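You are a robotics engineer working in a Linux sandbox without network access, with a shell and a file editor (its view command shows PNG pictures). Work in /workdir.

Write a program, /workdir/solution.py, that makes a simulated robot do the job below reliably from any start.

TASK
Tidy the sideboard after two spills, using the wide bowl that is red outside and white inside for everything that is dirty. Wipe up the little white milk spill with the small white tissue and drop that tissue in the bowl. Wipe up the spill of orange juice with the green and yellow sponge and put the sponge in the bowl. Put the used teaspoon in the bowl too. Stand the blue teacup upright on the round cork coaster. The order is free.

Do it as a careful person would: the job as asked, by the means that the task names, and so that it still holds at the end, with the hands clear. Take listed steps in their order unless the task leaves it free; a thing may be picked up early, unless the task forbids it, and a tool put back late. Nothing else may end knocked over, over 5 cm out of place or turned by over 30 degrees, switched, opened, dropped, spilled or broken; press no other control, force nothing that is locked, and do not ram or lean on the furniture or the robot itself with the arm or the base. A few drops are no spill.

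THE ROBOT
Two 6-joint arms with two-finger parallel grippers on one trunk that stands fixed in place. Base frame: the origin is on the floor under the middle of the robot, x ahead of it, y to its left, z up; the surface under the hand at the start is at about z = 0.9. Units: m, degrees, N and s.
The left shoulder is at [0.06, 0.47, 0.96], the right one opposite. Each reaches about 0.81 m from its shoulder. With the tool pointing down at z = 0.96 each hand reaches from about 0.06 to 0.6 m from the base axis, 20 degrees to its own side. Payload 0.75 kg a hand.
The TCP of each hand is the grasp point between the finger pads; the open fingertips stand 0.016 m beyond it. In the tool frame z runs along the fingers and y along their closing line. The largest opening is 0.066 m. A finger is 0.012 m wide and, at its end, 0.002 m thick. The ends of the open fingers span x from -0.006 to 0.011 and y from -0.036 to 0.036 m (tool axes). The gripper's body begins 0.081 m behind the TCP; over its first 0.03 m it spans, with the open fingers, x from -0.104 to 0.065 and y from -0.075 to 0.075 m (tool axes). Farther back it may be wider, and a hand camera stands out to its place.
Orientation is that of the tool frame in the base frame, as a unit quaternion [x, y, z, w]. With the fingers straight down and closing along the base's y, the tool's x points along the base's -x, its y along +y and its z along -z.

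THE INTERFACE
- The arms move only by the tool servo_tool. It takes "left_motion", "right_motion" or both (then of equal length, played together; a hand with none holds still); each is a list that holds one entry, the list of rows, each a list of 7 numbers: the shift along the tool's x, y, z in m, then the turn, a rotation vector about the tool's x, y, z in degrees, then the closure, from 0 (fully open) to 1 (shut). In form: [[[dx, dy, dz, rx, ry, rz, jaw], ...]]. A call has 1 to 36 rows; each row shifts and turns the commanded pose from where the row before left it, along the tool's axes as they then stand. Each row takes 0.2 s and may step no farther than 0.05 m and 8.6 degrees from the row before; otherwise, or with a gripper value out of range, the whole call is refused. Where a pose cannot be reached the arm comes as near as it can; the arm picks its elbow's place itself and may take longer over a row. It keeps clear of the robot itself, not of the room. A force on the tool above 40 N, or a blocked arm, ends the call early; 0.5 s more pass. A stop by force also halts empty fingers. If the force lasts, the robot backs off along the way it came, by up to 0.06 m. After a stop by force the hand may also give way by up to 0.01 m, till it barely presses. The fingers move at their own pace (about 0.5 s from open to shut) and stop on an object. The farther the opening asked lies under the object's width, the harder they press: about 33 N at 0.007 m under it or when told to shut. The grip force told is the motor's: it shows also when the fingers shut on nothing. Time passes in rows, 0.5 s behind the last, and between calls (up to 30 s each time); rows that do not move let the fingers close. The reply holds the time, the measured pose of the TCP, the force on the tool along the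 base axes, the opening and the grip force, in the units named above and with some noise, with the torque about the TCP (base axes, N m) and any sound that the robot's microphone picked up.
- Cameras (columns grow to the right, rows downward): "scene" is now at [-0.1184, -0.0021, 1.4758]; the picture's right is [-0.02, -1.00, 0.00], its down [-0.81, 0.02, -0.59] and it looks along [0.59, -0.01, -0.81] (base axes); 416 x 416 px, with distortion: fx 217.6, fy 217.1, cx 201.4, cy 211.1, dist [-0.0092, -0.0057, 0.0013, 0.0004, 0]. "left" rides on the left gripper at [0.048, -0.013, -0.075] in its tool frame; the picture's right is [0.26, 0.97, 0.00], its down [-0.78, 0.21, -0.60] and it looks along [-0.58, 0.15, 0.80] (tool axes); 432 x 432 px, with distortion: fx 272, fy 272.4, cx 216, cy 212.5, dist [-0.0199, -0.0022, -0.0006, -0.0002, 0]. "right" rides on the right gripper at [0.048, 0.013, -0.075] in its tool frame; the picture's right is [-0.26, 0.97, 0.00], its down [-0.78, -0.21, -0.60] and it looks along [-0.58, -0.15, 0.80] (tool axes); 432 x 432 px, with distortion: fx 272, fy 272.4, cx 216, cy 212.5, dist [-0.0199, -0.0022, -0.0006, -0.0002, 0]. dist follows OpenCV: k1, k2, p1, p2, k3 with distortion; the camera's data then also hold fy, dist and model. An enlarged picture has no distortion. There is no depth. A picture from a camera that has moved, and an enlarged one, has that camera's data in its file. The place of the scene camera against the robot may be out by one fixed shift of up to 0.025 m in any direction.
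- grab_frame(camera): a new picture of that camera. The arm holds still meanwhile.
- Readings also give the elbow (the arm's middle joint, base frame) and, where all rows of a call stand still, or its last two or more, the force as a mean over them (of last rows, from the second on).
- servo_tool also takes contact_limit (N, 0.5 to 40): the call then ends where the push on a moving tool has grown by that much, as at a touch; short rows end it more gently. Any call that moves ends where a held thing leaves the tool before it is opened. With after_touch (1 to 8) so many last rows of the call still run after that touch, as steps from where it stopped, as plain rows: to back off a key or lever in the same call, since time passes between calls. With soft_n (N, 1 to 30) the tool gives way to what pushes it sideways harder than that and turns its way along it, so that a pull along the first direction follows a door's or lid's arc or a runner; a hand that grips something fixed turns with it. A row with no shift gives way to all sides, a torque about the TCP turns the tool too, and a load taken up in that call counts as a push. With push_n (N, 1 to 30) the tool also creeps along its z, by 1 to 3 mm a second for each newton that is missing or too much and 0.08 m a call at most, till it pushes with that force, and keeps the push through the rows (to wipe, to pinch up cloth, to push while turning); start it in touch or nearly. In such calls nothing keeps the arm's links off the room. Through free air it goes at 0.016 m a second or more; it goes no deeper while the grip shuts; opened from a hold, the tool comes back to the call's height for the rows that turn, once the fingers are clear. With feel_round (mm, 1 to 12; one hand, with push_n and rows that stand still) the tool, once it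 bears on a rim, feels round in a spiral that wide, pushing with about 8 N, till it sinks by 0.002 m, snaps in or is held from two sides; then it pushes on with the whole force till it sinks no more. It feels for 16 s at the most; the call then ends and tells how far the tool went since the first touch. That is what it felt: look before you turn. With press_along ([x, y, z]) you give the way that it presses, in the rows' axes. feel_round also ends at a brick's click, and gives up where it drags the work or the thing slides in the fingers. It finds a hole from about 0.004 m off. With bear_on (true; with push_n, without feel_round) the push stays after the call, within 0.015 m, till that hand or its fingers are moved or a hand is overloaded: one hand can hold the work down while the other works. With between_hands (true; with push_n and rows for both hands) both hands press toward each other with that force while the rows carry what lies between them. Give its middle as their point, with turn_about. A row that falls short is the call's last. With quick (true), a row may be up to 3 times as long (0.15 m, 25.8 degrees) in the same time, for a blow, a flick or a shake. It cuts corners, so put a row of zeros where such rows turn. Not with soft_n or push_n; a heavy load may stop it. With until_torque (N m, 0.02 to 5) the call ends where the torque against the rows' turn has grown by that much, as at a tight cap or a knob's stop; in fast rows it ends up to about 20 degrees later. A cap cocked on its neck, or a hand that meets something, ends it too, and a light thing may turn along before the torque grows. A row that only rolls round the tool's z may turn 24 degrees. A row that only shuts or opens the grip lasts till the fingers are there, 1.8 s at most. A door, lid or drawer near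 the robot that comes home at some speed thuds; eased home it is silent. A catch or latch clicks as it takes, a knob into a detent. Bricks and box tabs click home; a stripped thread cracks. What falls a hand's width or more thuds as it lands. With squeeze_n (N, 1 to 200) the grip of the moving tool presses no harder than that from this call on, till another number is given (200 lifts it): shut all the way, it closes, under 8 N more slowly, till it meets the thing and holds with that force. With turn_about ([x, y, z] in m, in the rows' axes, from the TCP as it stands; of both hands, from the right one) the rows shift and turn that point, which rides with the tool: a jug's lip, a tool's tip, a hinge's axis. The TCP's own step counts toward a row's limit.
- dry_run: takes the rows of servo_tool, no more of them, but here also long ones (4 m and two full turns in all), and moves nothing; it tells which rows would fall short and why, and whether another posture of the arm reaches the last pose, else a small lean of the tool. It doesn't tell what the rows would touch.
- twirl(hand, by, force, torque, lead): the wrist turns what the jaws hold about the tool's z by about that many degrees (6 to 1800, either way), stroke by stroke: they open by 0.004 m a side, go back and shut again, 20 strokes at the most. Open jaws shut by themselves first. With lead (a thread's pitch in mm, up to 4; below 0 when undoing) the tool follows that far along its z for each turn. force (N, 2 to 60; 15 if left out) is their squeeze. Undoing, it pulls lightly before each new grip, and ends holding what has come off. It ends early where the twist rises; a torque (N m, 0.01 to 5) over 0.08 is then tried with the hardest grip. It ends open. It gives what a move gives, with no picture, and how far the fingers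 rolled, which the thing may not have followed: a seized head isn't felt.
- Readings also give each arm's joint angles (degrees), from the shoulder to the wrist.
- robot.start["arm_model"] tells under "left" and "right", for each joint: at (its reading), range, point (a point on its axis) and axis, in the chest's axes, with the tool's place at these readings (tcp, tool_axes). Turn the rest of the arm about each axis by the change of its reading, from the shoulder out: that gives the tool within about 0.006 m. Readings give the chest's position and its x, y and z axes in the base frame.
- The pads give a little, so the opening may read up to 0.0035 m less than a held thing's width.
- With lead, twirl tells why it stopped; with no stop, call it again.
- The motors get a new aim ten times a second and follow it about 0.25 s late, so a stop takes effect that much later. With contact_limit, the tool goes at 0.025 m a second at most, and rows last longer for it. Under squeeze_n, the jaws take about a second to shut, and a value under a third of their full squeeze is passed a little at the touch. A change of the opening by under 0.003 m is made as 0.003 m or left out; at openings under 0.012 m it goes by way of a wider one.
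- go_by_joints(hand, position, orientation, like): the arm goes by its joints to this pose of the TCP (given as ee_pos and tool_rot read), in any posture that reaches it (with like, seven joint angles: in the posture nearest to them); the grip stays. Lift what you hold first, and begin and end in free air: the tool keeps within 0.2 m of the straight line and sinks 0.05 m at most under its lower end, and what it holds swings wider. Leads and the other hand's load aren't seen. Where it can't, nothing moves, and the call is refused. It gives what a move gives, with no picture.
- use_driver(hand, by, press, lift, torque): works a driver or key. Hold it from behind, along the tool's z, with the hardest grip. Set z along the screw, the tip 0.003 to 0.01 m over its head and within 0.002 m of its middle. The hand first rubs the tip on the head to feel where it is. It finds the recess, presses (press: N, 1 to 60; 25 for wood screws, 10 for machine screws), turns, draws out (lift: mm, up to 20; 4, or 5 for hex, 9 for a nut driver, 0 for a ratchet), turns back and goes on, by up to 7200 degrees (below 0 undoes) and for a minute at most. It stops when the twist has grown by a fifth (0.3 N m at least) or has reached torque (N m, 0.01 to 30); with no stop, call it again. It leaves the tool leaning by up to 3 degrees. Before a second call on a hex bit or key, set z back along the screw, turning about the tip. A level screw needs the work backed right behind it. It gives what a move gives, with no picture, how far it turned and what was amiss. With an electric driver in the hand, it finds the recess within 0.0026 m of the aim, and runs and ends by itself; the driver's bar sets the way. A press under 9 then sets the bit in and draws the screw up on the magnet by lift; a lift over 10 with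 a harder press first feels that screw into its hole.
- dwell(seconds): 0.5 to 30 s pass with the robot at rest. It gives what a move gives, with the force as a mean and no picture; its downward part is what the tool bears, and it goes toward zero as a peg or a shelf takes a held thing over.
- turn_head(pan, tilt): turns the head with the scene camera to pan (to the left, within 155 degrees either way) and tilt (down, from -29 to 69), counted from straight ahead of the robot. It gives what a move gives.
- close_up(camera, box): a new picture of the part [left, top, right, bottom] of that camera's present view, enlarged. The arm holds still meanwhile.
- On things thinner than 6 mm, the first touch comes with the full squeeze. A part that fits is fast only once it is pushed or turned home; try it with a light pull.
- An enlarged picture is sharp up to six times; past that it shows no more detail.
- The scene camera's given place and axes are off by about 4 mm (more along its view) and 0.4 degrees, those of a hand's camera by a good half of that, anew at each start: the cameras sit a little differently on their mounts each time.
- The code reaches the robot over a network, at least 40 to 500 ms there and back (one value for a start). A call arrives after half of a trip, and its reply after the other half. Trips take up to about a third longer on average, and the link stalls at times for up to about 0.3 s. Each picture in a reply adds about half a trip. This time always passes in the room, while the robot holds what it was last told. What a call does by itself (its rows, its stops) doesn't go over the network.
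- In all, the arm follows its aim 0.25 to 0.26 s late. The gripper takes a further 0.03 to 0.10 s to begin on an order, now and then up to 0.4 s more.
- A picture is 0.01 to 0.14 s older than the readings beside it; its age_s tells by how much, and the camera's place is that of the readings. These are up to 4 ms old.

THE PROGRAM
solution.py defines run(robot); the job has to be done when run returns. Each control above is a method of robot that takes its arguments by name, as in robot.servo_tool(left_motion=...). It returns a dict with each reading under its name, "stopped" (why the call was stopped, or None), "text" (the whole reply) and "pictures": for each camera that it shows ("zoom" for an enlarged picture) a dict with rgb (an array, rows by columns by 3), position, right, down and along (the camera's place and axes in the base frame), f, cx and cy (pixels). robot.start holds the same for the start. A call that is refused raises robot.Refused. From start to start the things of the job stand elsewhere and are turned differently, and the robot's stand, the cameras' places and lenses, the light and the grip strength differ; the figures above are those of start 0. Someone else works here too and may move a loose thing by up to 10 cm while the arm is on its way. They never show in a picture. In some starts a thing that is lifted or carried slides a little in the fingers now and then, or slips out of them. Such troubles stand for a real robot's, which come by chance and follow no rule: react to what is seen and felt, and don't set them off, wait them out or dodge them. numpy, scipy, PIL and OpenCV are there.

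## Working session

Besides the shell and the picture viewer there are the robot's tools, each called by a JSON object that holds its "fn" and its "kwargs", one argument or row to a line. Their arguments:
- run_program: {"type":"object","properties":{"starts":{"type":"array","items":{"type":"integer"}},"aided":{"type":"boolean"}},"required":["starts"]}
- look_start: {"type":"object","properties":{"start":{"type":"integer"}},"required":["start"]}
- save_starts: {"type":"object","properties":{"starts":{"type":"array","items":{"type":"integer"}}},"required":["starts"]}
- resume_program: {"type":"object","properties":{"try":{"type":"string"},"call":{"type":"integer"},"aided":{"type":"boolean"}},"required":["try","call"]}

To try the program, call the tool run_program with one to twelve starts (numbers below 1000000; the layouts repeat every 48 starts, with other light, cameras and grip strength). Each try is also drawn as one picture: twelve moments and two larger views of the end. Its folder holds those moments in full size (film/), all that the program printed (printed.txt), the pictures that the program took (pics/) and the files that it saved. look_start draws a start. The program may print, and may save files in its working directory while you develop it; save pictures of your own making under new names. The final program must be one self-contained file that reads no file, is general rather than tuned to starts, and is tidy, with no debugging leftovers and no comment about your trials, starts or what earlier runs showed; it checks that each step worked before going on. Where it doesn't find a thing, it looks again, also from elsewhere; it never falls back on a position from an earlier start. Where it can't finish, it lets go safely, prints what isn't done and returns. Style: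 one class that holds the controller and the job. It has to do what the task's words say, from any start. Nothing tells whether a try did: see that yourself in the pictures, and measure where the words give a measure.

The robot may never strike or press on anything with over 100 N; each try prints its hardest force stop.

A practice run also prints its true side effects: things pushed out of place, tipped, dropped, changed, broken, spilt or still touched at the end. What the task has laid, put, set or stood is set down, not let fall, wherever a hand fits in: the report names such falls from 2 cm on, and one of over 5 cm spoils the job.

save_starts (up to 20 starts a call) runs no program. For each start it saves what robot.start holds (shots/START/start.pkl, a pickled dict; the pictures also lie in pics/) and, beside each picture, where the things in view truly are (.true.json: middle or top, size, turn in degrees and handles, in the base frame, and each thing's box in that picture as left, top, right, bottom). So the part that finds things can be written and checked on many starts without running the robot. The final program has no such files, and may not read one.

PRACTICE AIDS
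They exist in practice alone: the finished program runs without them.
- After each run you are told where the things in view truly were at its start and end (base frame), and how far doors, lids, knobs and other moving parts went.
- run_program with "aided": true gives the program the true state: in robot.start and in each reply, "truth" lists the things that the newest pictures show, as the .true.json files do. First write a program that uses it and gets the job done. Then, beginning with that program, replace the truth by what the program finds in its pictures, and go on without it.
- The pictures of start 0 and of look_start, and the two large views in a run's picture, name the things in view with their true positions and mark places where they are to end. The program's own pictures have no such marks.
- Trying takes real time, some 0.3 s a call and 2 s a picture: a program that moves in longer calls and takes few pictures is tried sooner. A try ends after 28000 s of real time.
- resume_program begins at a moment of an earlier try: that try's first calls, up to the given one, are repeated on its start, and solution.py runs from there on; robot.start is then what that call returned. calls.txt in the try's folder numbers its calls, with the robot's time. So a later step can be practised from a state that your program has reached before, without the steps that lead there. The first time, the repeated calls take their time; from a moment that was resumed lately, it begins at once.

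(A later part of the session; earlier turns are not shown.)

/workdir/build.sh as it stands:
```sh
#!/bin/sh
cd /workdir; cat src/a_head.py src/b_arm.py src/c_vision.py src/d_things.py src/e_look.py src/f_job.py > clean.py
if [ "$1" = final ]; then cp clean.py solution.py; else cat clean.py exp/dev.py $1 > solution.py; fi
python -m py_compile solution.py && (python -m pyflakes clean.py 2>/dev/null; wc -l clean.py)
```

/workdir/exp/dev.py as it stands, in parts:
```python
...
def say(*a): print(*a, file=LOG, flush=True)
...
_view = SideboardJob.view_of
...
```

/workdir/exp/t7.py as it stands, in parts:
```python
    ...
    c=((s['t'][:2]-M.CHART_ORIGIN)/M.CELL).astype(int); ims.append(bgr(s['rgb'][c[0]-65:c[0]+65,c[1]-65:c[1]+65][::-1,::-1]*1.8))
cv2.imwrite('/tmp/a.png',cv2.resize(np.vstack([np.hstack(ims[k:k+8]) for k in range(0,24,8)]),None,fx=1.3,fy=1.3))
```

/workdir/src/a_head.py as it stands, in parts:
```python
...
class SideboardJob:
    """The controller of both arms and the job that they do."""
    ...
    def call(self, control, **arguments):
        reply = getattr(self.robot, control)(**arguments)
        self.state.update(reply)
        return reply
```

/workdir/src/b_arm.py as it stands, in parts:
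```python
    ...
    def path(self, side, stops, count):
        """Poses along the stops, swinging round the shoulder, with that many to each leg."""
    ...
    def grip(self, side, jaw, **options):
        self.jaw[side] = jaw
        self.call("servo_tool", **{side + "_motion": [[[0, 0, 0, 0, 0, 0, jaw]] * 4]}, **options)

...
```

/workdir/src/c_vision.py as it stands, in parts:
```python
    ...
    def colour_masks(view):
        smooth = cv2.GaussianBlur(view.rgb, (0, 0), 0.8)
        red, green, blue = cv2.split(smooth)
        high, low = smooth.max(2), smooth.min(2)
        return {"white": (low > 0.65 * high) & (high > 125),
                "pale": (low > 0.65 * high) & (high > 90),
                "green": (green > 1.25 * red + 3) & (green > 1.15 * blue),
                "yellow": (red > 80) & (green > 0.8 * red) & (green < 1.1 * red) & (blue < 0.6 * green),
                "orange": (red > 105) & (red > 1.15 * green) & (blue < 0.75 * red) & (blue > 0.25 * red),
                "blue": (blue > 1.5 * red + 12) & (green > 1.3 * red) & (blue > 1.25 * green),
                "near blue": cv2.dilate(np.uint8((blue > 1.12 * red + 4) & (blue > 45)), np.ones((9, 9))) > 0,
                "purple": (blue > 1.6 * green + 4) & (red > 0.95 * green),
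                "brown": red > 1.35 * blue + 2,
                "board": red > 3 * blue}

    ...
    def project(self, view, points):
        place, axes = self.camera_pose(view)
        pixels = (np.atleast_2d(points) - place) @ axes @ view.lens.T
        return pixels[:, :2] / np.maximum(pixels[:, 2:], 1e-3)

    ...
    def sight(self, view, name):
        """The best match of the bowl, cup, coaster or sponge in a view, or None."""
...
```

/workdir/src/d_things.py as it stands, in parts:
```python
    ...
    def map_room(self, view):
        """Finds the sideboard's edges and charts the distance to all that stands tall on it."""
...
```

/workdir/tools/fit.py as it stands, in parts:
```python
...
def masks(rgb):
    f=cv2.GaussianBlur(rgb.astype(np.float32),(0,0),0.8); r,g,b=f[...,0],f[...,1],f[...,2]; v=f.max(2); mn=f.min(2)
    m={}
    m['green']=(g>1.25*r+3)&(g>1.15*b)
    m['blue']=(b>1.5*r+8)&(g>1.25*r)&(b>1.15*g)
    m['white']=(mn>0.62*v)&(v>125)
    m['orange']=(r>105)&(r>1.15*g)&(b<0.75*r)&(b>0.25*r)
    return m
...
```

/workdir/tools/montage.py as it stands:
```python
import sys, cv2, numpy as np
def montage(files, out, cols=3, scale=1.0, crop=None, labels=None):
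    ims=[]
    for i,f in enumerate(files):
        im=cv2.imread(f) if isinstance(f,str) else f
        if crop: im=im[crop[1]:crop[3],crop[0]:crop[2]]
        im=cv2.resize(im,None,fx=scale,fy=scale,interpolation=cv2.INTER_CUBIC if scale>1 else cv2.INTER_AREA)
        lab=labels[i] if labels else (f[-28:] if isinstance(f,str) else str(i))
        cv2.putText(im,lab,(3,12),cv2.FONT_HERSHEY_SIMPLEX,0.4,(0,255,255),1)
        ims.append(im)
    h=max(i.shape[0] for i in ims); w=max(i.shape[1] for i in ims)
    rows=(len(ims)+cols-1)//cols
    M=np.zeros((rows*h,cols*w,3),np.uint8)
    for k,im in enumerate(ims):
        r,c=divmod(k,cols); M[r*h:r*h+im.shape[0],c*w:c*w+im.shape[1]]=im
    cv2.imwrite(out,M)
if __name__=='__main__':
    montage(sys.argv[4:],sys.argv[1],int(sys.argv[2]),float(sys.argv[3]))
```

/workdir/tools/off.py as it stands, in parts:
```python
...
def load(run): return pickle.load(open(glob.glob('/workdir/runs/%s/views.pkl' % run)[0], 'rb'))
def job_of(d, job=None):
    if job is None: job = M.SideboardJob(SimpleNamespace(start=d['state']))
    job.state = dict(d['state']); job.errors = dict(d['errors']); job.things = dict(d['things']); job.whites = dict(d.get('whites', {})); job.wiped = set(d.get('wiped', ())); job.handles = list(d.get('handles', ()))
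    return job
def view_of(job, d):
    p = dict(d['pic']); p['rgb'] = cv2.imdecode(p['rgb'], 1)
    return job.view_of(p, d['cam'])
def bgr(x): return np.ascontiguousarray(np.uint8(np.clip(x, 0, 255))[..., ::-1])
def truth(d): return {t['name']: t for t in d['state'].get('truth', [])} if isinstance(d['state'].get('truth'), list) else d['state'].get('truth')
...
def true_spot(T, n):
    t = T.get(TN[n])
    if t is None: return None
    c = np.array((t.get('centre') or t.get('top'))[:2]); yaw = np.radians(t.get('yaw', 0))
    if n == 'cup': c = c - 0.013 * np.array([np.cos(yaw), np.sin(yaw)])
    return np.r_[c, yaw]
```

```bash
cd /workdir; for s in 54 70 50 53; do echo "== $s"; grep -E ' descend |take |reach_for spoon|overview.*spoon' runs/020_start$s/log.txt | sed -E 's/\(\(.*\)\)//' | cut -c1-200 | head -14; grep compare runs/020_start$s/log.txt | sed -n '4p;8p;9p' | cut -c1-150; done
```

```text
== 54
  12.5 #14 overview  -> spoon[ 0.538  0.354 -0.419]1.0 tissue[0.397 0.021 0.   ]1.0 milk[0.502 0.058]13 juice[0.324 0.479]24
  69.1 #67 overview  -> spoon[ 0.558  0.348 -0.454]1.0 tissue[0.416 0.013 0.   ]1.0 milk[0.521 0.051]13 juice[0.345 0.474]24
  81.0 #74 reach_for spoon  -> {side=left end=1 opening=0.042 pose=[0.556 0.349 0.917 h-26 r0 l10] costs=(0.122, 0.439)}
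  87.3 #81 descend left [0.556 0.349 0.917 h-26 r0 l10] ->  @[0.554 0.349 0.926 h-26 r-0 l9] g0.0420 F[-20.   5.  -2.]
 103.4 #91 overview  -> spoon[ 0.524  0.402 -0.279]1.0 tissue[0.416 0.013 0.   ]1.0 milk[0.521 0.051]13 juice[0.345 0.474]24
 115.0 #98 reach_for spoon  -> {side=left end=1 opening=0.042 pose=[0.522 0.402 0.917 h-16 r0 l10] costs=(0.122, 0.439)} cpu3.1
 121.2 #105 descend left [0.522 0.402 0.917 h-16 r0 l10] ->  @[0.520 0.402 0.923 h-16 r-0 l10] g0.0420 F[-11.   2.  -1.]
 125.8 #108 take left spoon 200  ->  @[0.516 0.403 0.957 h-16 r-0 l7] g0.0048 F[ -2.   1. -10.]
 137.8 #119 descend left [0.348 0.178 0.962 h30 r0 l-18] ->  @[0.347 0.179 0.967 h30 r1 l-19] g0.0050 F[-13.  10.  -3.]
 176.2 #142 descend left [0.413 0.015 0.917 h330 r0 l15] ->  @[0.412 0.018 0.926 h-30 r0 l15] g0.0501 F[-10.  12.  -1.]
 182.8 #146 take left tissue 200  ->  @[0.388 0.051 0.961 h-29 r1 l13] g0.0017 F[ 15. -21.   3.]
 192.8 #154 descend left [0.499 0.015 0.916 h-57 r8 l29] ->  @[0.500 0.015 0.926 h-57 r9 l29] g0.0017 F[-3.  4.  2.]
 224.3 #178 descend left [0.376 0.204 1.001 h320 r-0 l0] ->  @[0.375 0.206 1.002 h-40 r-0 l1] g0.0017 F[ 8. -6.  6.]
 253.0 #196 descend left [0.391 0.398 0.921 h223 r0 l0] ->  @[0.390 0.398 0.921 h-137 r0 l0] g0.0661 F[ 2. -1.  8.]
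  34.6 #38 compare left -> scene [ 0.2  0.3 -0.1 22.9 -4.6  2.2] arm [-0.5 -0.5 -0.4  2.  -1.1  0.5] n19
  62.6 #63 compare right -> scene [ 0.1  0.4 -0.2 23.  -5.7  4.1] arm [ 0.7 -0.1 -0.3 -2.  -1.  -0.1] n26
  78.2 #73 compare left -> scene [ 0.1  0.4 -0.2 23.  -5.7  4.1] arm [-0.6 -0.4 -0.5  1.8 -1.2  0.6] n26
== 70
  14.7 #14 overview  -> spoon[0.556 0.076 1.152]1.0 tissue[ 0.403 -0.284  0.   ]1.0 milk[ 0.507 -0.245]14 juice[0.327 0.175]26
  83.7 #67 overview  -> spoon[0.568 0.077 1.117]1.0 tissue[ 0.411 -0.285  0.   ]1.0 milk[ 0.516 -0.247]13 juice[0.339 0.177]27
 100.7 #77 overview  -> spoon[0.568 0.077 1.117]1.0 tissue[ 0.411 -0.286  0.   ]1.0 milk[ 0.516 -0.246]14 juice[0.339 0.176]27
 115.3 #84 reach_for spoon  -> {side=left end=1 opening=0.061 pose=[0.560 0.077 0.922 h10 r-12 l40] costs=(38.639, 22.481)} cpu6.6
 125.6 #94 descend left [0.560 0.077 0.922 h10 r-12 l40] ->  @[0.560 0.078 0.922 h10 r-12 l40] g0.0608 F[-10.  14.   1.]
 143.2 #104 overview  -> spoon[0.567 0.084 1.152]1.0 tissue[ 0.411 -0.285  0.   ]1.0 milk[ 0.516 -0.246]14 juice[0.339 0.176]27
 160.2 #114 overview  -> spoon[0.567 0.085 1.152]1.0 tissue[ 0.411 -0.285  0.   ]1.0 milk[ 0.516 -0.246]14 juice[0.339 0.176]27
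 177.6 #121 reach_for spoon  -> {side=left end=-1 opening=0.055 pose=[0.563 0.091 0.923 h282 r12 l30] costs=(29.964, 31.731)} cpu6.9
 186.9 #130 descend left [0.563 0.091 0.923 h282 r12 l30] ->  @[0.563 0.092 0.923 h-78 r12 l30] g0.0547 F[-12.   8.   3.]
 192.3 #133 take left spoon 200  ->  @[0.549 0.105 0.951 h-78 r11 l28] g0.0015 F[ 21. -13.  -0.]
 203.2 #141 descend left [0.367 -0.111 0.982 h255 r30 l30] ->  @[0.368 -0.112 0.979 h-105 r30 l30] g0.0015 F[  9. -13.   6.]
 244.8 #167 descend right [0.410 -0.286 0.917 h30 r0 l5] ->  @[0.408 -0.287 0.918 h30 r0 l5] g0.0500 F[-10.  -5.  -2.]
 251.9 #171 take right tissue 200  ->  @[0.408 -0.285 0.960 h30 r1 l3] g0.0015 F[ 1.  0. -9.]
 263.7 #181 descend right [0.480 -0.282 0.917 h-4 r8 l13] ->  @[0.479 -0.283 0.919 h-4 r8 l13] g0.0015 F[-4. -0. -2.]
  44.1 #38 compare left -> scene [ 0.6  0.3  0.  11.7 -2.1  5.6] arm [-0.4 -0.1  0.4  2.9  1.  -1.8] n21
  78.1 #63 compare right -> scene [ 0.5  0.3 -0.1 10.4 -5.3  7.2] arm [ 0.4 -0.1  0.1 -0.  -0.5  2. ] n30
  94.5 #73 compare left -> scene [ 0.5  0.3 -0.1 10.4 -5.3  7.2] arm [-0.6  0.2  0.1  2.9  0.8 -1.9] n30
== 50
  12.4 #14 overview  -> spoon[ 0.419  0.243 -2.723]1.0 tissue[ 0.412 -0.092  0.   ]1.0 milk[ 0.519 -0.06 ]14 juice[0.337 0.365]27
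  65.5 #67 overview  -> spoon[ 0.426  0.249 -2.723]1.0 tissue[ 0.41  -0.085  0.   ]1.0 milk[ 0.516 -0.054]14 juice[0.344 0.37 ]26
  76.2 #74 reach_for spoon  -> {side=left end=-1 opening=0.042 pose=[0.428 0.250 0.917 h24 r0 l-10] costs=(0.122, 0.395)} cpu3.3
  83.2 #82 descend left [0.428 0.250 0.917 h24 r0 l-10] ->  @[0.425 0.250 0.920 h24 r0 l-10] g0.0421 F[-10.   4.  -1.]
  87.8 #85 take left spoon 200  ->  @[0.423 0.252 0.958 h23 r3 l-12] g0.0047 F[ -2.   0. -10.]
  97.9 #95 descend left [0.397 0.088 0.962 h0 r0 l18] ->  @[0.398 0.088 0.961 h0 r-0 l18] g0.0050 F[ 3. -4.  8.]
 131.1 #120 descend right [0.409 -0.086 0.917 h45 r0 l5] ->  @[0.408 -0.087 0.915 h45 r0 l5] g0.0500 F[-11. -12.  -1.]
 137.4 #124 take right tissue 200  ->  @[0.407 -0.087 0.948 h45 r0 l3] g0.0018 F[-2. -2. -8.]
 145.7 #133 descend right [0.489 -0.102 0.915 h42 r0 l35] ->  @[0.489 -0.102 0.917 h43 r0 l35] g0.0018 F[-5. -5.  2.]
 178.9 #157 descend right [0.360 0.073 0.995 h20 r29 l29] ->  @[0.362 0.072 0.995 h20 r29 l29] g0.0014 F[3. 3. 6.]
 209.0 #177 descend left [0.294 0.301 0.921 h242 r0 l0] ->  @[0.294 0.301 0.920 h-118 r-0 l0] g0.0659 F[ 0. -2.  9.]
 218.0 #183 take left sponge 200  ->  @[0.278 0.270 0.967 h-119 r-2 l-0] g0.0104 F[  1.   1. -11.]
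 227.4 #189 descend left [0.326 0.304 0.922 h0 r0 l-15] ->  @[0.326 0.304 0.923 h-0 r-0 l-15] g0.0104 F[ 1.  0. 12.]
 262.4 #215 descend left [0.373 0.067 0.974 h75 r0 l-15] ->  @[0.372 0.065 0.975 h75 r-0 l-15] g0.0097 F[ 3. -5.  9.]
  33.3 #38 compare left -> scene [ 0.4  0.6 -0.1 15.2  6.6  0.9] arm [-0.1 -0.1 -0.4  0.9 -0.2  0.6] n19
  59.4 #63 compare right -> scene [ 0.3  0.6 -0.6 10.9  7.8  0.8] arm [ 0.3  0.3  0.1 -2.3  0.9  0. ] n31
  73.4 #73 compare left -> scene [ 0.3  0.6 -0.6 10.9  7.8  0.8] arm [-0.6 -0.1 -0.4  0.8 -0.2  0.6] n31
== 53
  12.5 #14 overview  -> spoon[ 0.49   0.187 -1.885]1.0 tissue[ 0.421 -0.277  0.   ]1.0 milk[ 0.525 -0.245]14 juice[0.347 0.181]26
  64.5 #67 overview  -> spoon[ 0.474  0.174 -1.85 ]1.0 tissue[ 0.406 -0.279  0.   ]1.0 milk[ 0.508 -0.248]13 juice[0.335 0.175]25
  77.8 #74 reach_for spoon  -> {side=left end=1 opening=0.042 pose=[0.475 0.178 0.918 h-106 r0 l20] costs=(0.487, 9.668)} cpu3.4
  84.5 #82 descend left [0.475 0.178 0.918 h-106 r0 l20] ->  @[0.473 0.179 0.920 h-106 r-0 l20] g0.0420 F[-14.   7.  -2.]
  89.0 #85 take left spoon 200  ->  @[0.471 0.180 0.951 h-106 r-3 l20] g0.0049 F[-1. -0. -9.]
 101.5 #93 descend left [0.283 -0.101 0.968 h0 r-30 l0] ->  @[0.283 -0.105 0.967 h-0 r-30 l-0] g0.0053 F[ 10. -22.   8.]
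 131.9 #117 descend right [0.406 -0.279 0.916 h30 r0 l0] ->  @[0.404 -0.279 0.918 h30 r0 l-0] g0.0500 F[-10.  -5.  -2.]
 138.3 #121 take right tissue 200  ->  @[0.403 -0.277 0.960 h30 r1 l-2] g0.0018 F[ 2.  1. -9.]
 147.8 #131 descend right [0.536 -0.276 0.918 h27 r0 l5] ->  @[0.535 -0.278 0.919 h26 r0 l4] g0.0018 F[-15.  -7.  -2.]
 180.4 #156 descend right [0.304 -0.101 1.001 h60 r-0 l0] ->  @[0.304 -0.100 1.000 h60 r0 l-0] g0.0018 F[4. 5. 6.]
 207.2 #175 descend left [0.238 0.070 0.921 h330 r0 l0] ->  @[0.238 0.071 0.920 h-30 r0 l0] g0.0661 F[ 2. -3.  6.]
 215.5 #180 take left sponge 200  ->  @[0.269 0.053 0.953 h-30 r1 l-1] g0.0115 F[-1.  1. -8.]
 222.6 #186 descend left [0.304 0.117 0.921 h0 r0 l-15] ->  @[0.302 0.116 0.921 h-0 r-0 l-15] g0.0115 F[ 1. -3. 11.]
 250.3 #207 descend left [0.293 0.180 0.921 h0 r0 l-15] ->  @[0.292 0.179 0.920 h-0 r-0 l-15] g0.0112 F[ 1. -2. 12.]
  33.6 #38 compare left -> scene [ 0.2  0.5  0.2 -0.9 -3.5 -1.2] arm [-0.5 -0.   0.   3.4  2.3 -0.1] n21
  59.3 #63 compare right -> scene [ 0.1  0.4 -0.2 -5.1 -4.6 -1.2] arm [ 0.4  0.  -0.1 -0.5  1.1 -2.1] n34
  74.2 #73 compare left -> scene [ 0.1  0.4 -0.1 -5.8 -4.8 -1.2] arm [-1.1  0.2 -0.2  3.5  2.2 -0.4] n35
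```

```bash
cd /workdir; awk '$1>=74 && $1<=84' runs/020_start54/moves.txt; cat > exp/resume.py <<'E'

def restore(job, run_name, n):
    D = pickle.load(open('/workdir/runs/%s/views.pkl' % run_name, 'rb'))
    d = [d for d in D if d['n'] <= n][-1]
    job.errors, job.things, job.whites = dict(d['errors']), dict(d['things']), dict(d['whites'])
    job.wiped, job.binned, job.handles = set(d['wiped']), set(d['binned']), list(d['handles'])
    job.handled = set('bowl cup coaster sponge spoon tissue'.split())
    w = [d for d in D if d['cam'] == 'scene' and 'dist' in d['pic']][-1]
    job.wide = _view(job, dict(w['pic'], rgb=cv2.imdecode(w['pic']['rgb'], 1)), 'scene'); job.wide.hidden[:] = False; job.wide.hidden[int(job.wide.lens[1, 2]) + 90:] = True
    job.map_room(job.wide)
    return D
def snap(job, cam, tag):
    r = job.call('grab_frame', camera=cam); cv2.imwrite('snap_%s.png' % tag, r['pictures'][cam]['rgb'][..., ::-1])
    say(tag, [(t['name'], t['centre'], t.get('yaw')) for t in r.get('truth', []) if t['name'] in ('small tissue', 'sponge', 'teaspoon', 'teacup', 'noodle bowl')])
def run(robot):
    job = SideboardJob(robot)
    try: experiment(job)
    except BaseException: say(traceback.format_exc()); raise
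    finally: pickle.dump(DUMP, open('views.pkl', 'wb'))
E
cat > /tmp/x.py <<'E'
def experiment(job):
    snap(job,'left','a'); snap(job,'scene','b')
    job.grip('left',1.0,squeeze_n=200); snap(job,'left','c'); snap(job,'scene','d')
E
cat exp/resume.py /tmp/x.py > /tmp/xx.py; ./build.sh /tmp/xx.py; sed -n 72,84p runs/020_start54/calls.txt | cut -c1-150
```

```text
74 81.0 l rows 2 [0.557 0.350 0.971 h-26 r-0 l10] lead [0. 0. 0. 0. 0. 0.] F [ 4. -2.  6.] g0.0420
75 82.4 l rows 4 [0.557 0.349 0.940 h-26 r-0 l10] lead [0. 0. 0. 0. 0. 0.] F [ 4. -0.  7.] g0.0420
76 83.2 l rows 1 [0.557 0.349 0.935 h-26 r-0 l10] lead [-1. -0.  0.  0.  0. -0.] F [ 4. -0.  8.] g0.0420
77 84.0 l rows 1 [0.556 0.349 0.929 h-26 r-0 l10] lead [-1. -0.  0.  0.  0. -0.] F [ 5. -0.  8.] g0.0420
78 84.8 l rows 1 [0.557 0.349 0.927 h-26 r-0 l10] lead [-1. -0.  0.  0.  0. -0.] F [-4.  1.  7.] g0.0420
79 85.7 l rows 1 [0.558 0.349 0.926 h-26 r0 l11] lead [-1. -0.  0.  0.  1. -0.] F [ 5. -0. 12.] g0.0420
80 86.5 l rows 1 [0.559 0.348 0.926 h-26 r0 l11] lead [-2. -0.  0.  1.  1. -0.] F [-1. -0. 12.] g0.0420
81 87.3 l rows 1 [0.554 0.349 0.926 h-26 r-0 l9] lead [-2. -0.  0.  1.  1. -0.] F [-20.   5.  -2.] g0.0420
82 88.9 l rows 4 [0.554 0.349 0.927 h-26 r-0 l9] lead [-2. -0.  0.  1.  1. -0.] F [-7.  2.  1.] g0.0000
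83 90.4 l rows 4 [0.554 0.349 0.927 h-26 r-0 l9] lead [-2. -0.  0.  1.  1. -0.] F [-12.   4.  -0.] g0.0000
84 92.0 l rows 4 [0.554 0.349 0.926 h-26 r-0 l9] lead [-2. -0.  0.  1.  1. -0.] F [-10.   3.  -0.] g0.0400
1338 clean.py
72 78.2 s dwell
73 78.3 s grab_frame
74 81.0 s servo_tool
75 82.4 s servo_tool
76 83.2 s servo_tool
77 84.0 s servo_tool
78 84.8 s servo_tool
79 85.7 s servo_tool
80 86.5 s servo_tool
81 87.3 s servo_tool
82 88.9 s servo_tool
83 90.4 s servo_tool
84 92.0 s servo_tool
```

{"fn": "resume_program", "kwargs": {
  "try": "020_start54",
  "call": 81,
  "aided": true
}}

```text
start 54: the program ran to its end; ended at 89 s after 5 calls; force stops 0; side effects: sponge was laid on the spill, not wiped over it; picture: runs/021_start54/film.png
truly, at the start (base frame, m): small tissue middle [0.409, 0.017, 0.905], its own corners [[0.348, 0.037, 0.9], [0.39, -0.051, 0.9], [0.475, -0.013, 0.906], [0.429, 0.083, 0.9]], 92% lying open; noodle bowl middle [0.37, 0.19, 0.942], turned -90.0 degrees; teaspoon middle [0.549, 0.35, 0.907], turned -26.0 degrees; sponge middle [0.339, 0.368, 0.916]; teacup middle [0.334, -0.136, 0.931], turned -165.0 degrees; coaster top [0.571, 0.19, 0.906], turned -96.0 degrees; purple towel middle [0.578, -0.468, 1.111], its own corners [[0.589, -0.206, 0.903], [0.48, -0.781, 0.906], [0.689, -0.822, 1.101], [0.701, -0.16, 1.101]], 24% lying open; spare vacuum jug middle [0.595, -0.48, 1.067], turned 107.0 degrees; spare vacuum jug middle [0.594, -0.655, 1.055], turned 107.0 degrees; coaster middle [0.571, 0.19, 0.903], turned -96.0 degrees; towel end drawer middle [0.404, -0.53, 0.748], slid to 0.0 (shut 0.0, open 0.268)
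truly, at the end (base frame, m): small tissue middle [0.409, 0.017, 0.905], its own corners [[0.348, 0.037, 0.9], [0.39, -0.051, 0.9], [0.475, -0.013, 0.906], [0.429, 0.083, 0.9]], 92% lying open; noodle bowl middle [0.37, 0.19, 0.942], turned -90.0 degrees; teaspoon middle [0.513, 0.395, 0.907], turned -23.0 degrees; sponge middle [0.339, 0.368, 0.916]; teacup middle [0.334, -0.136, 0.931], turned -165.0 degrees; coaster top [0.571, 0.19, 0.906], turned -96.0 degrees; coaster middle [0.571, 0.19, 0.903], turned -96.0 degrees; jug end drawer middle [0.404, 0.555, 0.748], slid to 0.0 (shut 0.0, open 0.268); potted spider plant middle [0.838, 0.483, 1.227], turned -90.0 degrees; water jug middle [0.532, 0.724, 1.058], turned -11.0 degrees; centre drawer middle [0.404, 0.011, 0.748], slid to 0.0 (shut 0.0, open 0.268); potted orchid middle [0.843, 0.028, 1.29], turned -90.0 degrees; spare vacuum jug middle [0.594, -0.655, 1.055], turned 107.0 degrees; wooden serving board middle [0.25, -1.02, 0.909], turned -86.0 degrees
truly, parts that move: towel end drawer slides from 0 (shut) to 268 (open) mm: 0 at the start, 0 to 0 on the way, 0 at the end; jug end drawer slides from 0 (shut) to 268 (open) mm: 0 at the start, 0 to 0 on the way, 0 at the end; centre drawer slides from 0 (shut) to 268 (open) mm: 0 at the start, 0 to 0 on the way, 0 at the end
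```

```bash
cd /workdir; cat runs/021_start54/log.txt; python - <<'E'
import sys; sys.path.insert(0,'/workdir/tools')
from off import *
for d in load('020_start54'):
    if 60<d['n']<100: print(d['n'],d['cam'],[(t['centre']) for t in d['state'].get('truth',[]) if t['name']=='teaspoon'])
E
```

```text
a [('small tissue', [0.409, 0.017, 0.905], None), ('noodle bowl', [0.37, 0.19, 0.942], -90.0), ('teaspoon', [0.514, 0.396, 0.907], -26.0), ('sponge', [0.339, 0.368, 0.916], None), ('teacup', [0.334, -0.136, 0.931], -165.0)]
b [('small tissue', [0.409, 0.017, 0.905], None), ('noodle bowl', [0.37, 0.19, 0.942], -90.0), ('teaspoon', [0.514, 0.396, 0.907], -26.0), ('sponge', [0.339, 0.368, 0.916], None), ('teacup', [0.334, -0.136, 0.931], -165.0)]
c [('small tissue', [0.409, 0.017, 0.905], None), ('noodle bowl', [0.37, 0.19, 0.942], -90.0), ('teaspoon', [0.513, 0.395, 0.907], -23.0), ('sponge', [0.339, 0.368, 0.916], None), ('teacup', [0.334, -0.136, 0.931], -165.0)]
d [('small tissue', [0.409, 0.017, 0.905], None), ('noodle bowl', [0.37, 0.19, 0.942], -90.0), ('teaspoon', [0.513, 0.395, 0.907], -23.0), ('sponge', [0.339, 0.368, 0.916], None), ('teacup', [0.334, -0.136, 0.931], -165.0)]
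61 scene [[0.549, 0.35, 0.907]]
63 right [[0.549, 0.35, 0.907]]
67 scene [[0.549, 0.35, 0.907]]
71 scene [[0.549, 0.35, 0.907]]
73 left [[0.549, 0.35, 0.907]]
91 scene [[0.513, 0.403, 0.907]]
95 scene [[0.513, 0.403, 0.907]]
97 left [[0.513, 0.403, 0.907]]
```

```bash
cd /workdir; cat > /tmp/x.py <<'E'
def experiment(job):
    snap(job,'left','a'); snap(job,'scene','b')
E
cat exp/resume.py /tmp/x.py > /tmp/xx.py; ./build.sh /tmp/xx.py
```

```text
1338 clean.py
```

{"fn": "resume_program", "kwargs": {
  "try": "020_start54",
  "call": 74,
  "aided": true
}}

```text
start 54: the program ran to its end; ended at 81 s after 2 calls; force stops 0; side effects: sponge was laid on the spill, not wiped over it; picture: runs/022_start54/film.png
truly, at the start (base frame, m): small tissue middle [0.409, 0.017, 0.905], its own corners [[0.348, 0.037, 0.9], [0.39, -0.051, 0.9], [0.475, -0.013, 0.906], [0.429, 0.083, 0.9]], 92% lying open; noodle bowl middle [0.37, 0.19, 0.942], turned -90.0 degrees; teaspoon middle [0.549, 0.35, 0.907], turned -26.0 degrees; sponge middle [0.339, 0.368, 0.916]; teacup middle [0.334, -0.136, 0.931], turned -165.0 degrees; coaster top [0.571, 0.19, 0.906], turned -96.0 degrees; purple towel middle [0.578, -0.468, 1.111], its own corners [[0.589, -0.206, 0.903], [0.48, -0.781, 0.906], [0.689, -0.822, 1.101], [0.701, -0.16, 1.101]], 24% lying open; spare vacuum jug middle [0.595, -0.48, 1.067], turned 107.0 degrees; spare vacuum jug middle [0.594, -0.655, 1.055], turned 107.0 degrees; coaster middle [0.571, 0.19, 0.903], turned -96.0 degrees; towel end drawer middle [0.404, -0.53, 0.748], slid to 0.0 (shut 0.0, open 0.268)
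truly, at the end (base frame, m): small tissue middle [0.409, 0.017, 0.905], its own corners [[0.348, 0.037, 0.9], [0.39, -0.051, 0.9], [0.475, -0.013, 0.906], [0.429, 0.083, 0.9]], 92% lying open; noodle bowl middle [0.37, 0.19, 0.942], turned -90.0 degrees; teaspoon middle [0.522, 0.398, 0.907], turned -26.0 degrees; sponge middle [0.339, 0.368, 0.916]; teacup middle [0.334, -0.136, 0.931], turned -165.0 degrees; coaster top [0.571, 0.19, 0.906], turned -96.0 degrees; coaster middle [0.571, 0.19, 0.903], turned -96.0 degrees; potted spider plant middle [0.838, 0.483, 1.227], turned -90.0 degrees; jug end drawer middle [0.404, 0.555, 0.748], slid to 0.0 (shut 0.0, open 0.268); water jug middle [0.532, 0.724, 1.058], turned -11.0 degrees; potted orchid middle [0.843, 0.028, 1.29], turned -90.0 degrees; centre drawer middle [0.404, 0.011, 0.748], slid to 0.0 (shut 0.0, open 0.268); spare vacuum jug middle [0.594, -0.655, 1.055], turned 107.0 degrees; wooden serving board middle [0.25, -1.02, 0.909], turned -86.0 degrees
truly, parts that move: towel end drawer slides from 0 (shut) to 268 (open) mm: 0 at the start, 0 to 0 on the way, 0 at the end; jug end drawer slides from 0 (shut) to 268 (open) mm: 0 at the start, 0 to 0 on the way, 0 at the end; centre drawer slides from 0 (shut) to 268 (open) mm: 0 at the start, 0 to 0 on the way, 0 at the end
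```

```bash
cd /workdir; cat runs/022_start54/log.txt | cut -c1-200;  awk '{n=substr($2,2)+0} n>=268 && n<=350' runs/020_start54/log.txt | grep -E 'reach_for cup|descend|survey|!!' | cut -c1-220 | tail -14;  echo; awk '{n=substr($2,2)+0} n>=222 && n<=345' runs/020_start50/log.txt | grep -E 'reach_for cup|descend|survey|!!' | cut -c1-220
```

```text
a [('small tissue', [0.409, 0.017, 0.905], None), ('noodle bowl', [0.37, 0.19, 0.942], -90.0), ('teaspoon', [0.545, 0.356, 0.907], -26.0), ('sponge', [0.339, 0.368, 0.916], None), ('teacup', [0.334, -
b [('small tissue', [0.409, 0.017, 0.905], None), ('noodle bowl', [0.37, 0.19, 0.942], -90.0), ('teaspoon', [0.525, 0.392, 0.907], -26.0), ('sponge', [0.339, 0.368, 0.916], None), ('teacup', [0.334, -
 371.0 #275 survey  -> bowl[0.377 0.204 0.091]1.0 coaster[ 0.572  0.191 -0.476]0.8 cup[ 0.347 -0.131 -0.015]1.0 sponge[ 0.312  0.356 -0.058]1.0 H[-168.] 
 378.4 #279 survey  -> bowl[ 0.377  0.204 -0.033]0.5 cup[ 0.347 -0.131 -0.034]0.8 sponge[ 0.312  0.356 -0.061]1.0 H[-168.] 
 382.4 #282 reach_for cup  -> {side=left grip=(left, -1, 0.873) opening=0.040 pose=[0.387 -0.116 0.950 h300 r-8 l50] relay=None costs=(10.967, 10.939)}
 388.8 #289 descend left [0.387 -0.116 0.950 h300 r-8 l50] ->  @[0.388 -0.115 0.953 h-59 r-8 l50] g0.0395 F[-9. 14.  1.]
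 400.5 #296 survey  -> bowl[0.377 0.203 0.093]1.0 sponge[ 0.313  0.354 -0.061]1.0 H[-168.] 
 407.4 #304 descend left [0.598 0.222 0.956 h320 r-8 l50] ->  @[0.598 0.223 0.963 h-39 r-9 l50] g0.0048 F[-7.  1.  0.]
 421.0 #312 survey  -> bowl[ 0.377  0.203 -0.015]1.0 cup[ 0.591  0.195 -1.445]0.8 sponge[ 0.313  0.354 -0.06 ]1.0 H[-120.] 
 431.7 #319 survey  -> bowl[ 0.378  0.203 -0.039]1.0 cup[ 0.59   0.195 -0.846]0.8 sponge[ 0.313  0.354 -0.061]1.0 H[-120.] 
 435.1 #322 reach_for cup  -> {side=left grip=(left, -1, 0.524) opening=0.040 pose=[0.599 0.228 0.956 h350 r-8 l30] relay=None costs=(4.227, 3.940)}
 439.6 #327 descend left [0.599 0.228 0.956 h350 r-8 l30] ->  @[0.599 0.228 0.957 h-10 r-8 l30] g0.0398 F[ 3. -2.  7.]
 446.7 #334 survey  -> bowl[0.377 0.203 0.015]1.0 sponge[ 0.313  0.354 -0.066]1.0 H[-120.] 
 452.8 #341 descend left [0.590 0.226 0.956 h330 r-8 l30] ->  @[0.588 0.227 0.954 h-30 r-8 l30] g0.0050 F[-20.   6.  -2.]
 466.0 #349 survey  -> bowl[ 0.377  0.203 -0.07 ]1.0 cup[ 0.569  0.198 -0.019]0.8 sponge[ 0.313  0.354 -0.061]1.0 H[-135.] 

 272.8 #222 survey  -> bowl[ 0.368  0.087 -0.   ]1.0 coaster[ 0.608  0.151 -0.042]1.0 cup[ 0.307 -0.211  0.364]1.0 sponge[0.399 0.093 1.876]0.7 H[-30. 150.] 
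 279.4 #226 survey  -> bowl[0.368 0.087 0.072]1.0 coaster[ 0.608  0.151 -0.063]1.0 cup[ 0.307 -0.211 -0.076]1.0 sponge[0.399 0.093 1.876]0.7 H[-30. 150.] 
 284.8 #229 reach_for cup  -> {side=right grip=(right, -1, 0.000) opening=0.040 pose=[0.278 -0.185 0.950 h50 r-8 l0] relay=[ 0.307 -0.08   0.9  ] costs=(0.145, 0.120, 3.990, 5.713, 22)} cpu3.7
 289.3 #234 descend right [0.278 -0.185 0.950 h50 r-8 l0] ->  @[0.278 -0.185 0.949 h50 r-8 l0] g0.0400 F[0. 1. 6.]
 296.1 #241 survey  -> bowl[ 0.369  0.087 -0.465]0.5 coaster[0.608 0.151 0.05 ]1.0 sponge[0.385 0.107 0.346]0.8 H[-17.] 
 304.5 #251 descend right [0.273 -0.060 0.950 h60 r-8 l0] ->  @[0.272 -0.063 0.948 h60 r-8 l-0] g0.0036 F[ -7. -13.  -2.]
 318.3 #259 survey  -> bowl[ 0.369  0.087 -0.048]1.0 coaster[0.608 0.151 0.058]1.0 cup[ 0.302 -0.086  0.031]1.0 sponge[0.399 0.093 1.877]0.7 H[-15. 165.] 
 327.4 #263 survey  -> bowl[0.37  0.088 3.7  ]0.4 coaster[ 0.608  0.151 -0.012]1.0 H[-15. 165.] 
 332.1 #266 reach_for cup  -> {side=left grip=(left, 1, 0.698) opening=0.040 pose=[0.280 -0.117 0.950 h320 r8 l40] relay=None costs=(15.961, 7.770)} cpu3.4
 337.8 #272 descend left [0.280 -0.117 0.950 h320 r8 l40] ->  @[0.280 -0.117 0.946 h-40 r8 l40] g0.0400 F[-4. 15.  0.]
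 349.4 #279 survey  -> bowl[0.369 0.087 0.036]1.0 coaster[ 0.608  0.151 -0.069]0.5 sponge[0.4   0.093 1.877]0.7 H[-24. 156.] 
 357.2 #288 descend left [0.569 0.144 0.956 h280 r8 l40] ->  @[0.567 0.143 0.959 h-80 r8 l40] g0.0032 F[-16.   4.  -2.]
 373.4 #296 survey  -> bowl[0.369 0.087 0.   ]1.0 coaster[ 0.61   0.149 -0.073]0.5 cup[0.608 0.131 0.05 ]0.6 sponge[0.399 0.093 1.877]0.7 H[-86.] 
 381.2 #300 survey  -> bowl[0.369 0.087 0.015]1.0 sponge[0.399 0.093 1.876]0.7 H[-86.] 
 384.8 #303 reach_for cup  -> {side=left grip=(left, 1, 0.698) opening=0.040 pose=[0.583 0.104 0.956 h310 r8 l40] relay=None costs=(7.234, 7.071)}
 390.2 #309 descend left [0.583 0.104 0.956 h310 r8 l40] ->  @[0.583 0.104 0.955 h-50 r8 l40] g0.0400 F[ 5. -4.  7.]
 396.4 #316 survey  -> bowl[ 0.369  0.087 -0.039]1.0 sponge[0.4   0.093 1.877]0.7 H[-86.] 
 404.8 #326 descend left [0.584 0.118 0.956 h320 r8 l40] ->  @[0.582 0.119 0.954 h-40 r9 l40] g0.0065 F[-14.  10.  -3.]
 419.3 #334 survey  -> bowl[ 0.369  0.087 -0.096]1.0 coaster[ 0.609  0.15  -2.378]0.6 cup[ 0.612  0.148 -0.019]0.6 sponge[0.399 0.093 1.877]0.7 H[-92.] 
 427.1 #338 survey  -> bowl[ 0.369  0.087 -0.072]1.0 cup[ 0.612  0.148 -0.804]0.6 sponge[0.399 0.093 1.876]0.7 H[-92.] 
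 430.8 #341 reach_for cup  -> {side=left grip=(left, 1, 0.698) opening=0.040 pose=[0.585 0.117 0.956 h310 r8 l40] relay=None costs=(7.242, 7.072)}
 434.6 #345 descend left [0.585 0.117 0.956 h310 r8 l40] ->  @[0.587 0.117 0.957 h-50 r8 l40] g0.0400 F[ 9. -4.  6.]
```

```bash
cd /workdir; cat > exp/t10.py <<'E'
import sys; sys.path.insert(0,'/workdir/tools')
from off import *
ims=[]
for run,n in (('020_start50',334),('020_start54',349),('020_start53',314),('020_start70',303),('020_start53',238)):
    d=[d for d in load(run) if d['n']<=n and d['cam']=='scene'][-1]
    job=job_of(d); job.front=.22; job.back=.67; v=view_of(job,d); s=job.sight(v,'cup'); T=truth(d)
    t=true_spot(T,'cup'); c=job.project(v,[*t[:2],.95])[0].astype(int)
    im=bgr(v.rgb); m=bgr(np.dstack([v.masks['pale']*255]*2+[v.masks['near blue']*160]))
    if s:
        for p in s.pixels.astype(int): m[p[1],p[0]]=(0,0,255)
    print(run,n,s and (s.cover,s.spot),t,v.rgb.shape)
    cut=lambda a:a[max(c[1]-60,0):c[1]+60,c[0]-60:c[0]+60]
    ims.append(cv2.resize(np.vstack([cut(im),cut(m)]),(240,480),interpolation=cv2.INTER_NEAREST))
cv2.imwrite('/tmp/a.png',np.hstack(ims))
E
python exp/t10.py; grep -E 'survey' runs/020_start54/log.txt | awk '{n=substr($2,2)+0} n>=108 && n<=186' | cut -c1-70; awk '$1>=108 && $1<=122 || $1>=165 && $1<=182' runs/020_start54/moves.txt
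```

```text
020_start50 334 (0.5833333333333334, array([ 0.612,  0.148, -0.019])) [ 0.607  0.153 -1.361] (416, 1248, 3)
020_start54 349 (0.75, array([ 0.569,  0.198, -0.019])) [ 0.561  0.198 -2.304] (416, 1248, 3)
020_start53 314 (0.7916666666666666, array([ 0.567, -0.057, -3.679])) [ 0.57  -0.059 -1.466] (416, 1248, 3)
020_start70 303 (1.0, array([ 0.537, -0.091,  4.737])) [ 0.536 -0.096  2.513] (416, 1248, 3)
020_start53 238 (1.0, array([ 0.28 , -0.301, -1.279])) [ 0.289 -0.304 -1.693] (416, 1248, 3)
 130.2 #112 survey  -> bowl[0.372 0.192 0.058]0.9 coaster[0.571 0.191 
 146.8 #126 survey  -> bowl[ 0.372  0.191 -0.019]1.0 coaster[ 0.571  0
 154.1 #130 survey  -> bowl[0.372 0.191 0.129]1.0 coaster[0.571 0.191 
 214.9 #169 survey  -> bowl[ 0.376  0.204 -0.032]1.0 cup[ 0.347 -0.131
 219.0 #173 survey  -> bowl[ 0.376  0.204 -0.055]0.9 coaster[0.571 0.1
 234.7 #185 survey  -> bowl[0.376 0.204 0.038]1.0 coaster[ 0.571  0.19
108 125.8 l rows 5 [0.516 0.403 0.957 h-16 r-0 l7] lead [-2.  0.  5.  0.  0. -0.] F [ -2.   1. -10.] g0.0048
109 130.2 l rows 18 [0.346 0.181 1.071 h30 r0 l-18] lead [0. 0. 0. 0. 0. 0.] F [-14.  13.  -8.] g0.0050
113 132.2 l rows 4 [0.349 0.178 1.021 h30 r-0 l-17] lead [0. 0. 0. 0. 0. 0.] F [ 3. -1.  7.] g0.0050
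114 133.8 l rows 5 [0.350 0.177 0.979 h30 r-1 l-17] lead [0. 0. 0. 0. 0. 0.] F [ 3. -2.  7.] g0.0050
115 134.6 l rows 1 [0.349 0.178 0.974 h30 r-0 l-17] lead [-1.  0.  0.  0.  0. -0.] F [ 4. -2.  7.] g0.0050
116 135.4 l rows 1 [0.348 0.177 0.969 h30 r-0 l-18] lead [-1.  0.  0.  0.  1. -0.] F [ 3. -2.  8.] g0.0050
117 136.2 l rows 1 [0.349 0.177 0.967 h30 r-0 l-18] lead [-1.  1.  0.  0.  1. -0.] F [ 8. -3. 15.] g0.0050
118 137.0 l rows 1 [0.349 0.177 0.967 h30 r-1 l-18] lead [-1.  1.  0.  0.  1. -0.] F [ 0.  0. 16.] g0.0050
119 137.8 l rows 1 [0.347 0.179 0.967 h30 r1 l-19] lead [-1.  1.  0.  0.  1. -0.] F [-13.  10.  -3.] g0.0050
120 139.4 l rows 4 [0.347 0.179 0.967 h30 r1 l-18] lead [-1.  1.  0.  0.  1. -0.] F [-9.  9. -1.] g0.0221
121 140.8 l rows 4 [0.351 0.184 0.987 h29 r2 l-19] lead [-1.  1.  0.  0.  1. -0.] F [-13.   9.  -6.] g0.0221
122 143.0 l rows 8 [0.350 0.185 1.075 h29 r3 l-20] lead [-1.  1.  5.  0.  1. -0.] F [-12.   9. -11.] g0.0221
165 212.6 l rows 7 [0.473 0.049 0.970 h-58 r8 l26] lead [-3.  1.  5.  0.  1. -0.] F [ 19. -18.   1.] g0.0017
166 214.9 l rows 7 [0.540 0.159 0.989 h-58 r7 l24] lead [0. 0. 0. 0. 0. 0.] F [ 22. -15.   2.] g0.0017
170 219.0 l rows 13 [0.380 0.199 1.089 h-40 r0 l-1] lead [0. 0. 0. 0. 0. 0.] F [ 17. -15.   8.] g0.0017
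174 220.8 l rows 3 [0.378 0.202 1.039 h-40 r0 l-1] lead [0. 0. 0. 0. 0. 0.] F [ 16. -14.   6.] g0.0017
175 221.7 l rows 1 [0.375 0.205 1.028 h-40 r-0 l-0] lead [-2.  3.  0. -1. -1.  0.] F [ 16. -14.   5.] g0.0017
176 222.7 l rows 2 [0.375 0.205 1.006 h-40 r-0 l1] lead [-2.  3.  0. -1. -1.  0.] F [ 11. -11.   6.] g0.0017
177 223.5 l rows 1 [0.374 0.205 1.005 h-40 r-0 l1] lead [-2.  2.  0. -1. -1.  0.] F [ 6. -5.  4.] g0.0017
178 224.3 l rows 1 [0.375 0.206 1.002 h-40 r-0 l1] lead [-1.  1.  0. -1. -0.  0.] F [ 8. -6.  6.] g0.0017
179 225.9 l rows 4 [0.375 0.205 1.001 h-40 r-0 l1] lead [-1.  1.  1. -1. -0.  0.] F [ 5. -6.  3.] g0.0504
180 227.3 l rows 4 [0.373 0.207 1.011 h-40 r-0 l-0] lead [-1.  1.  1. -1. -0.  0.] F [ -0.   1. -10.] g0.0504
181 229.5 l rows 8 [0.371 0.209 1.098 h-40 r-0 l-0] lead [-1.  1.  5. -1. -0.  0.] F [-10.   7. -10.] g0.0504
182 234.7 l rows 22 [0.169 0.659 1.153 h59 r-1 l-1] lead [0. 0. 0. 0. 0. 0.] F [ -4.  -8. -13.] g0.0504
```

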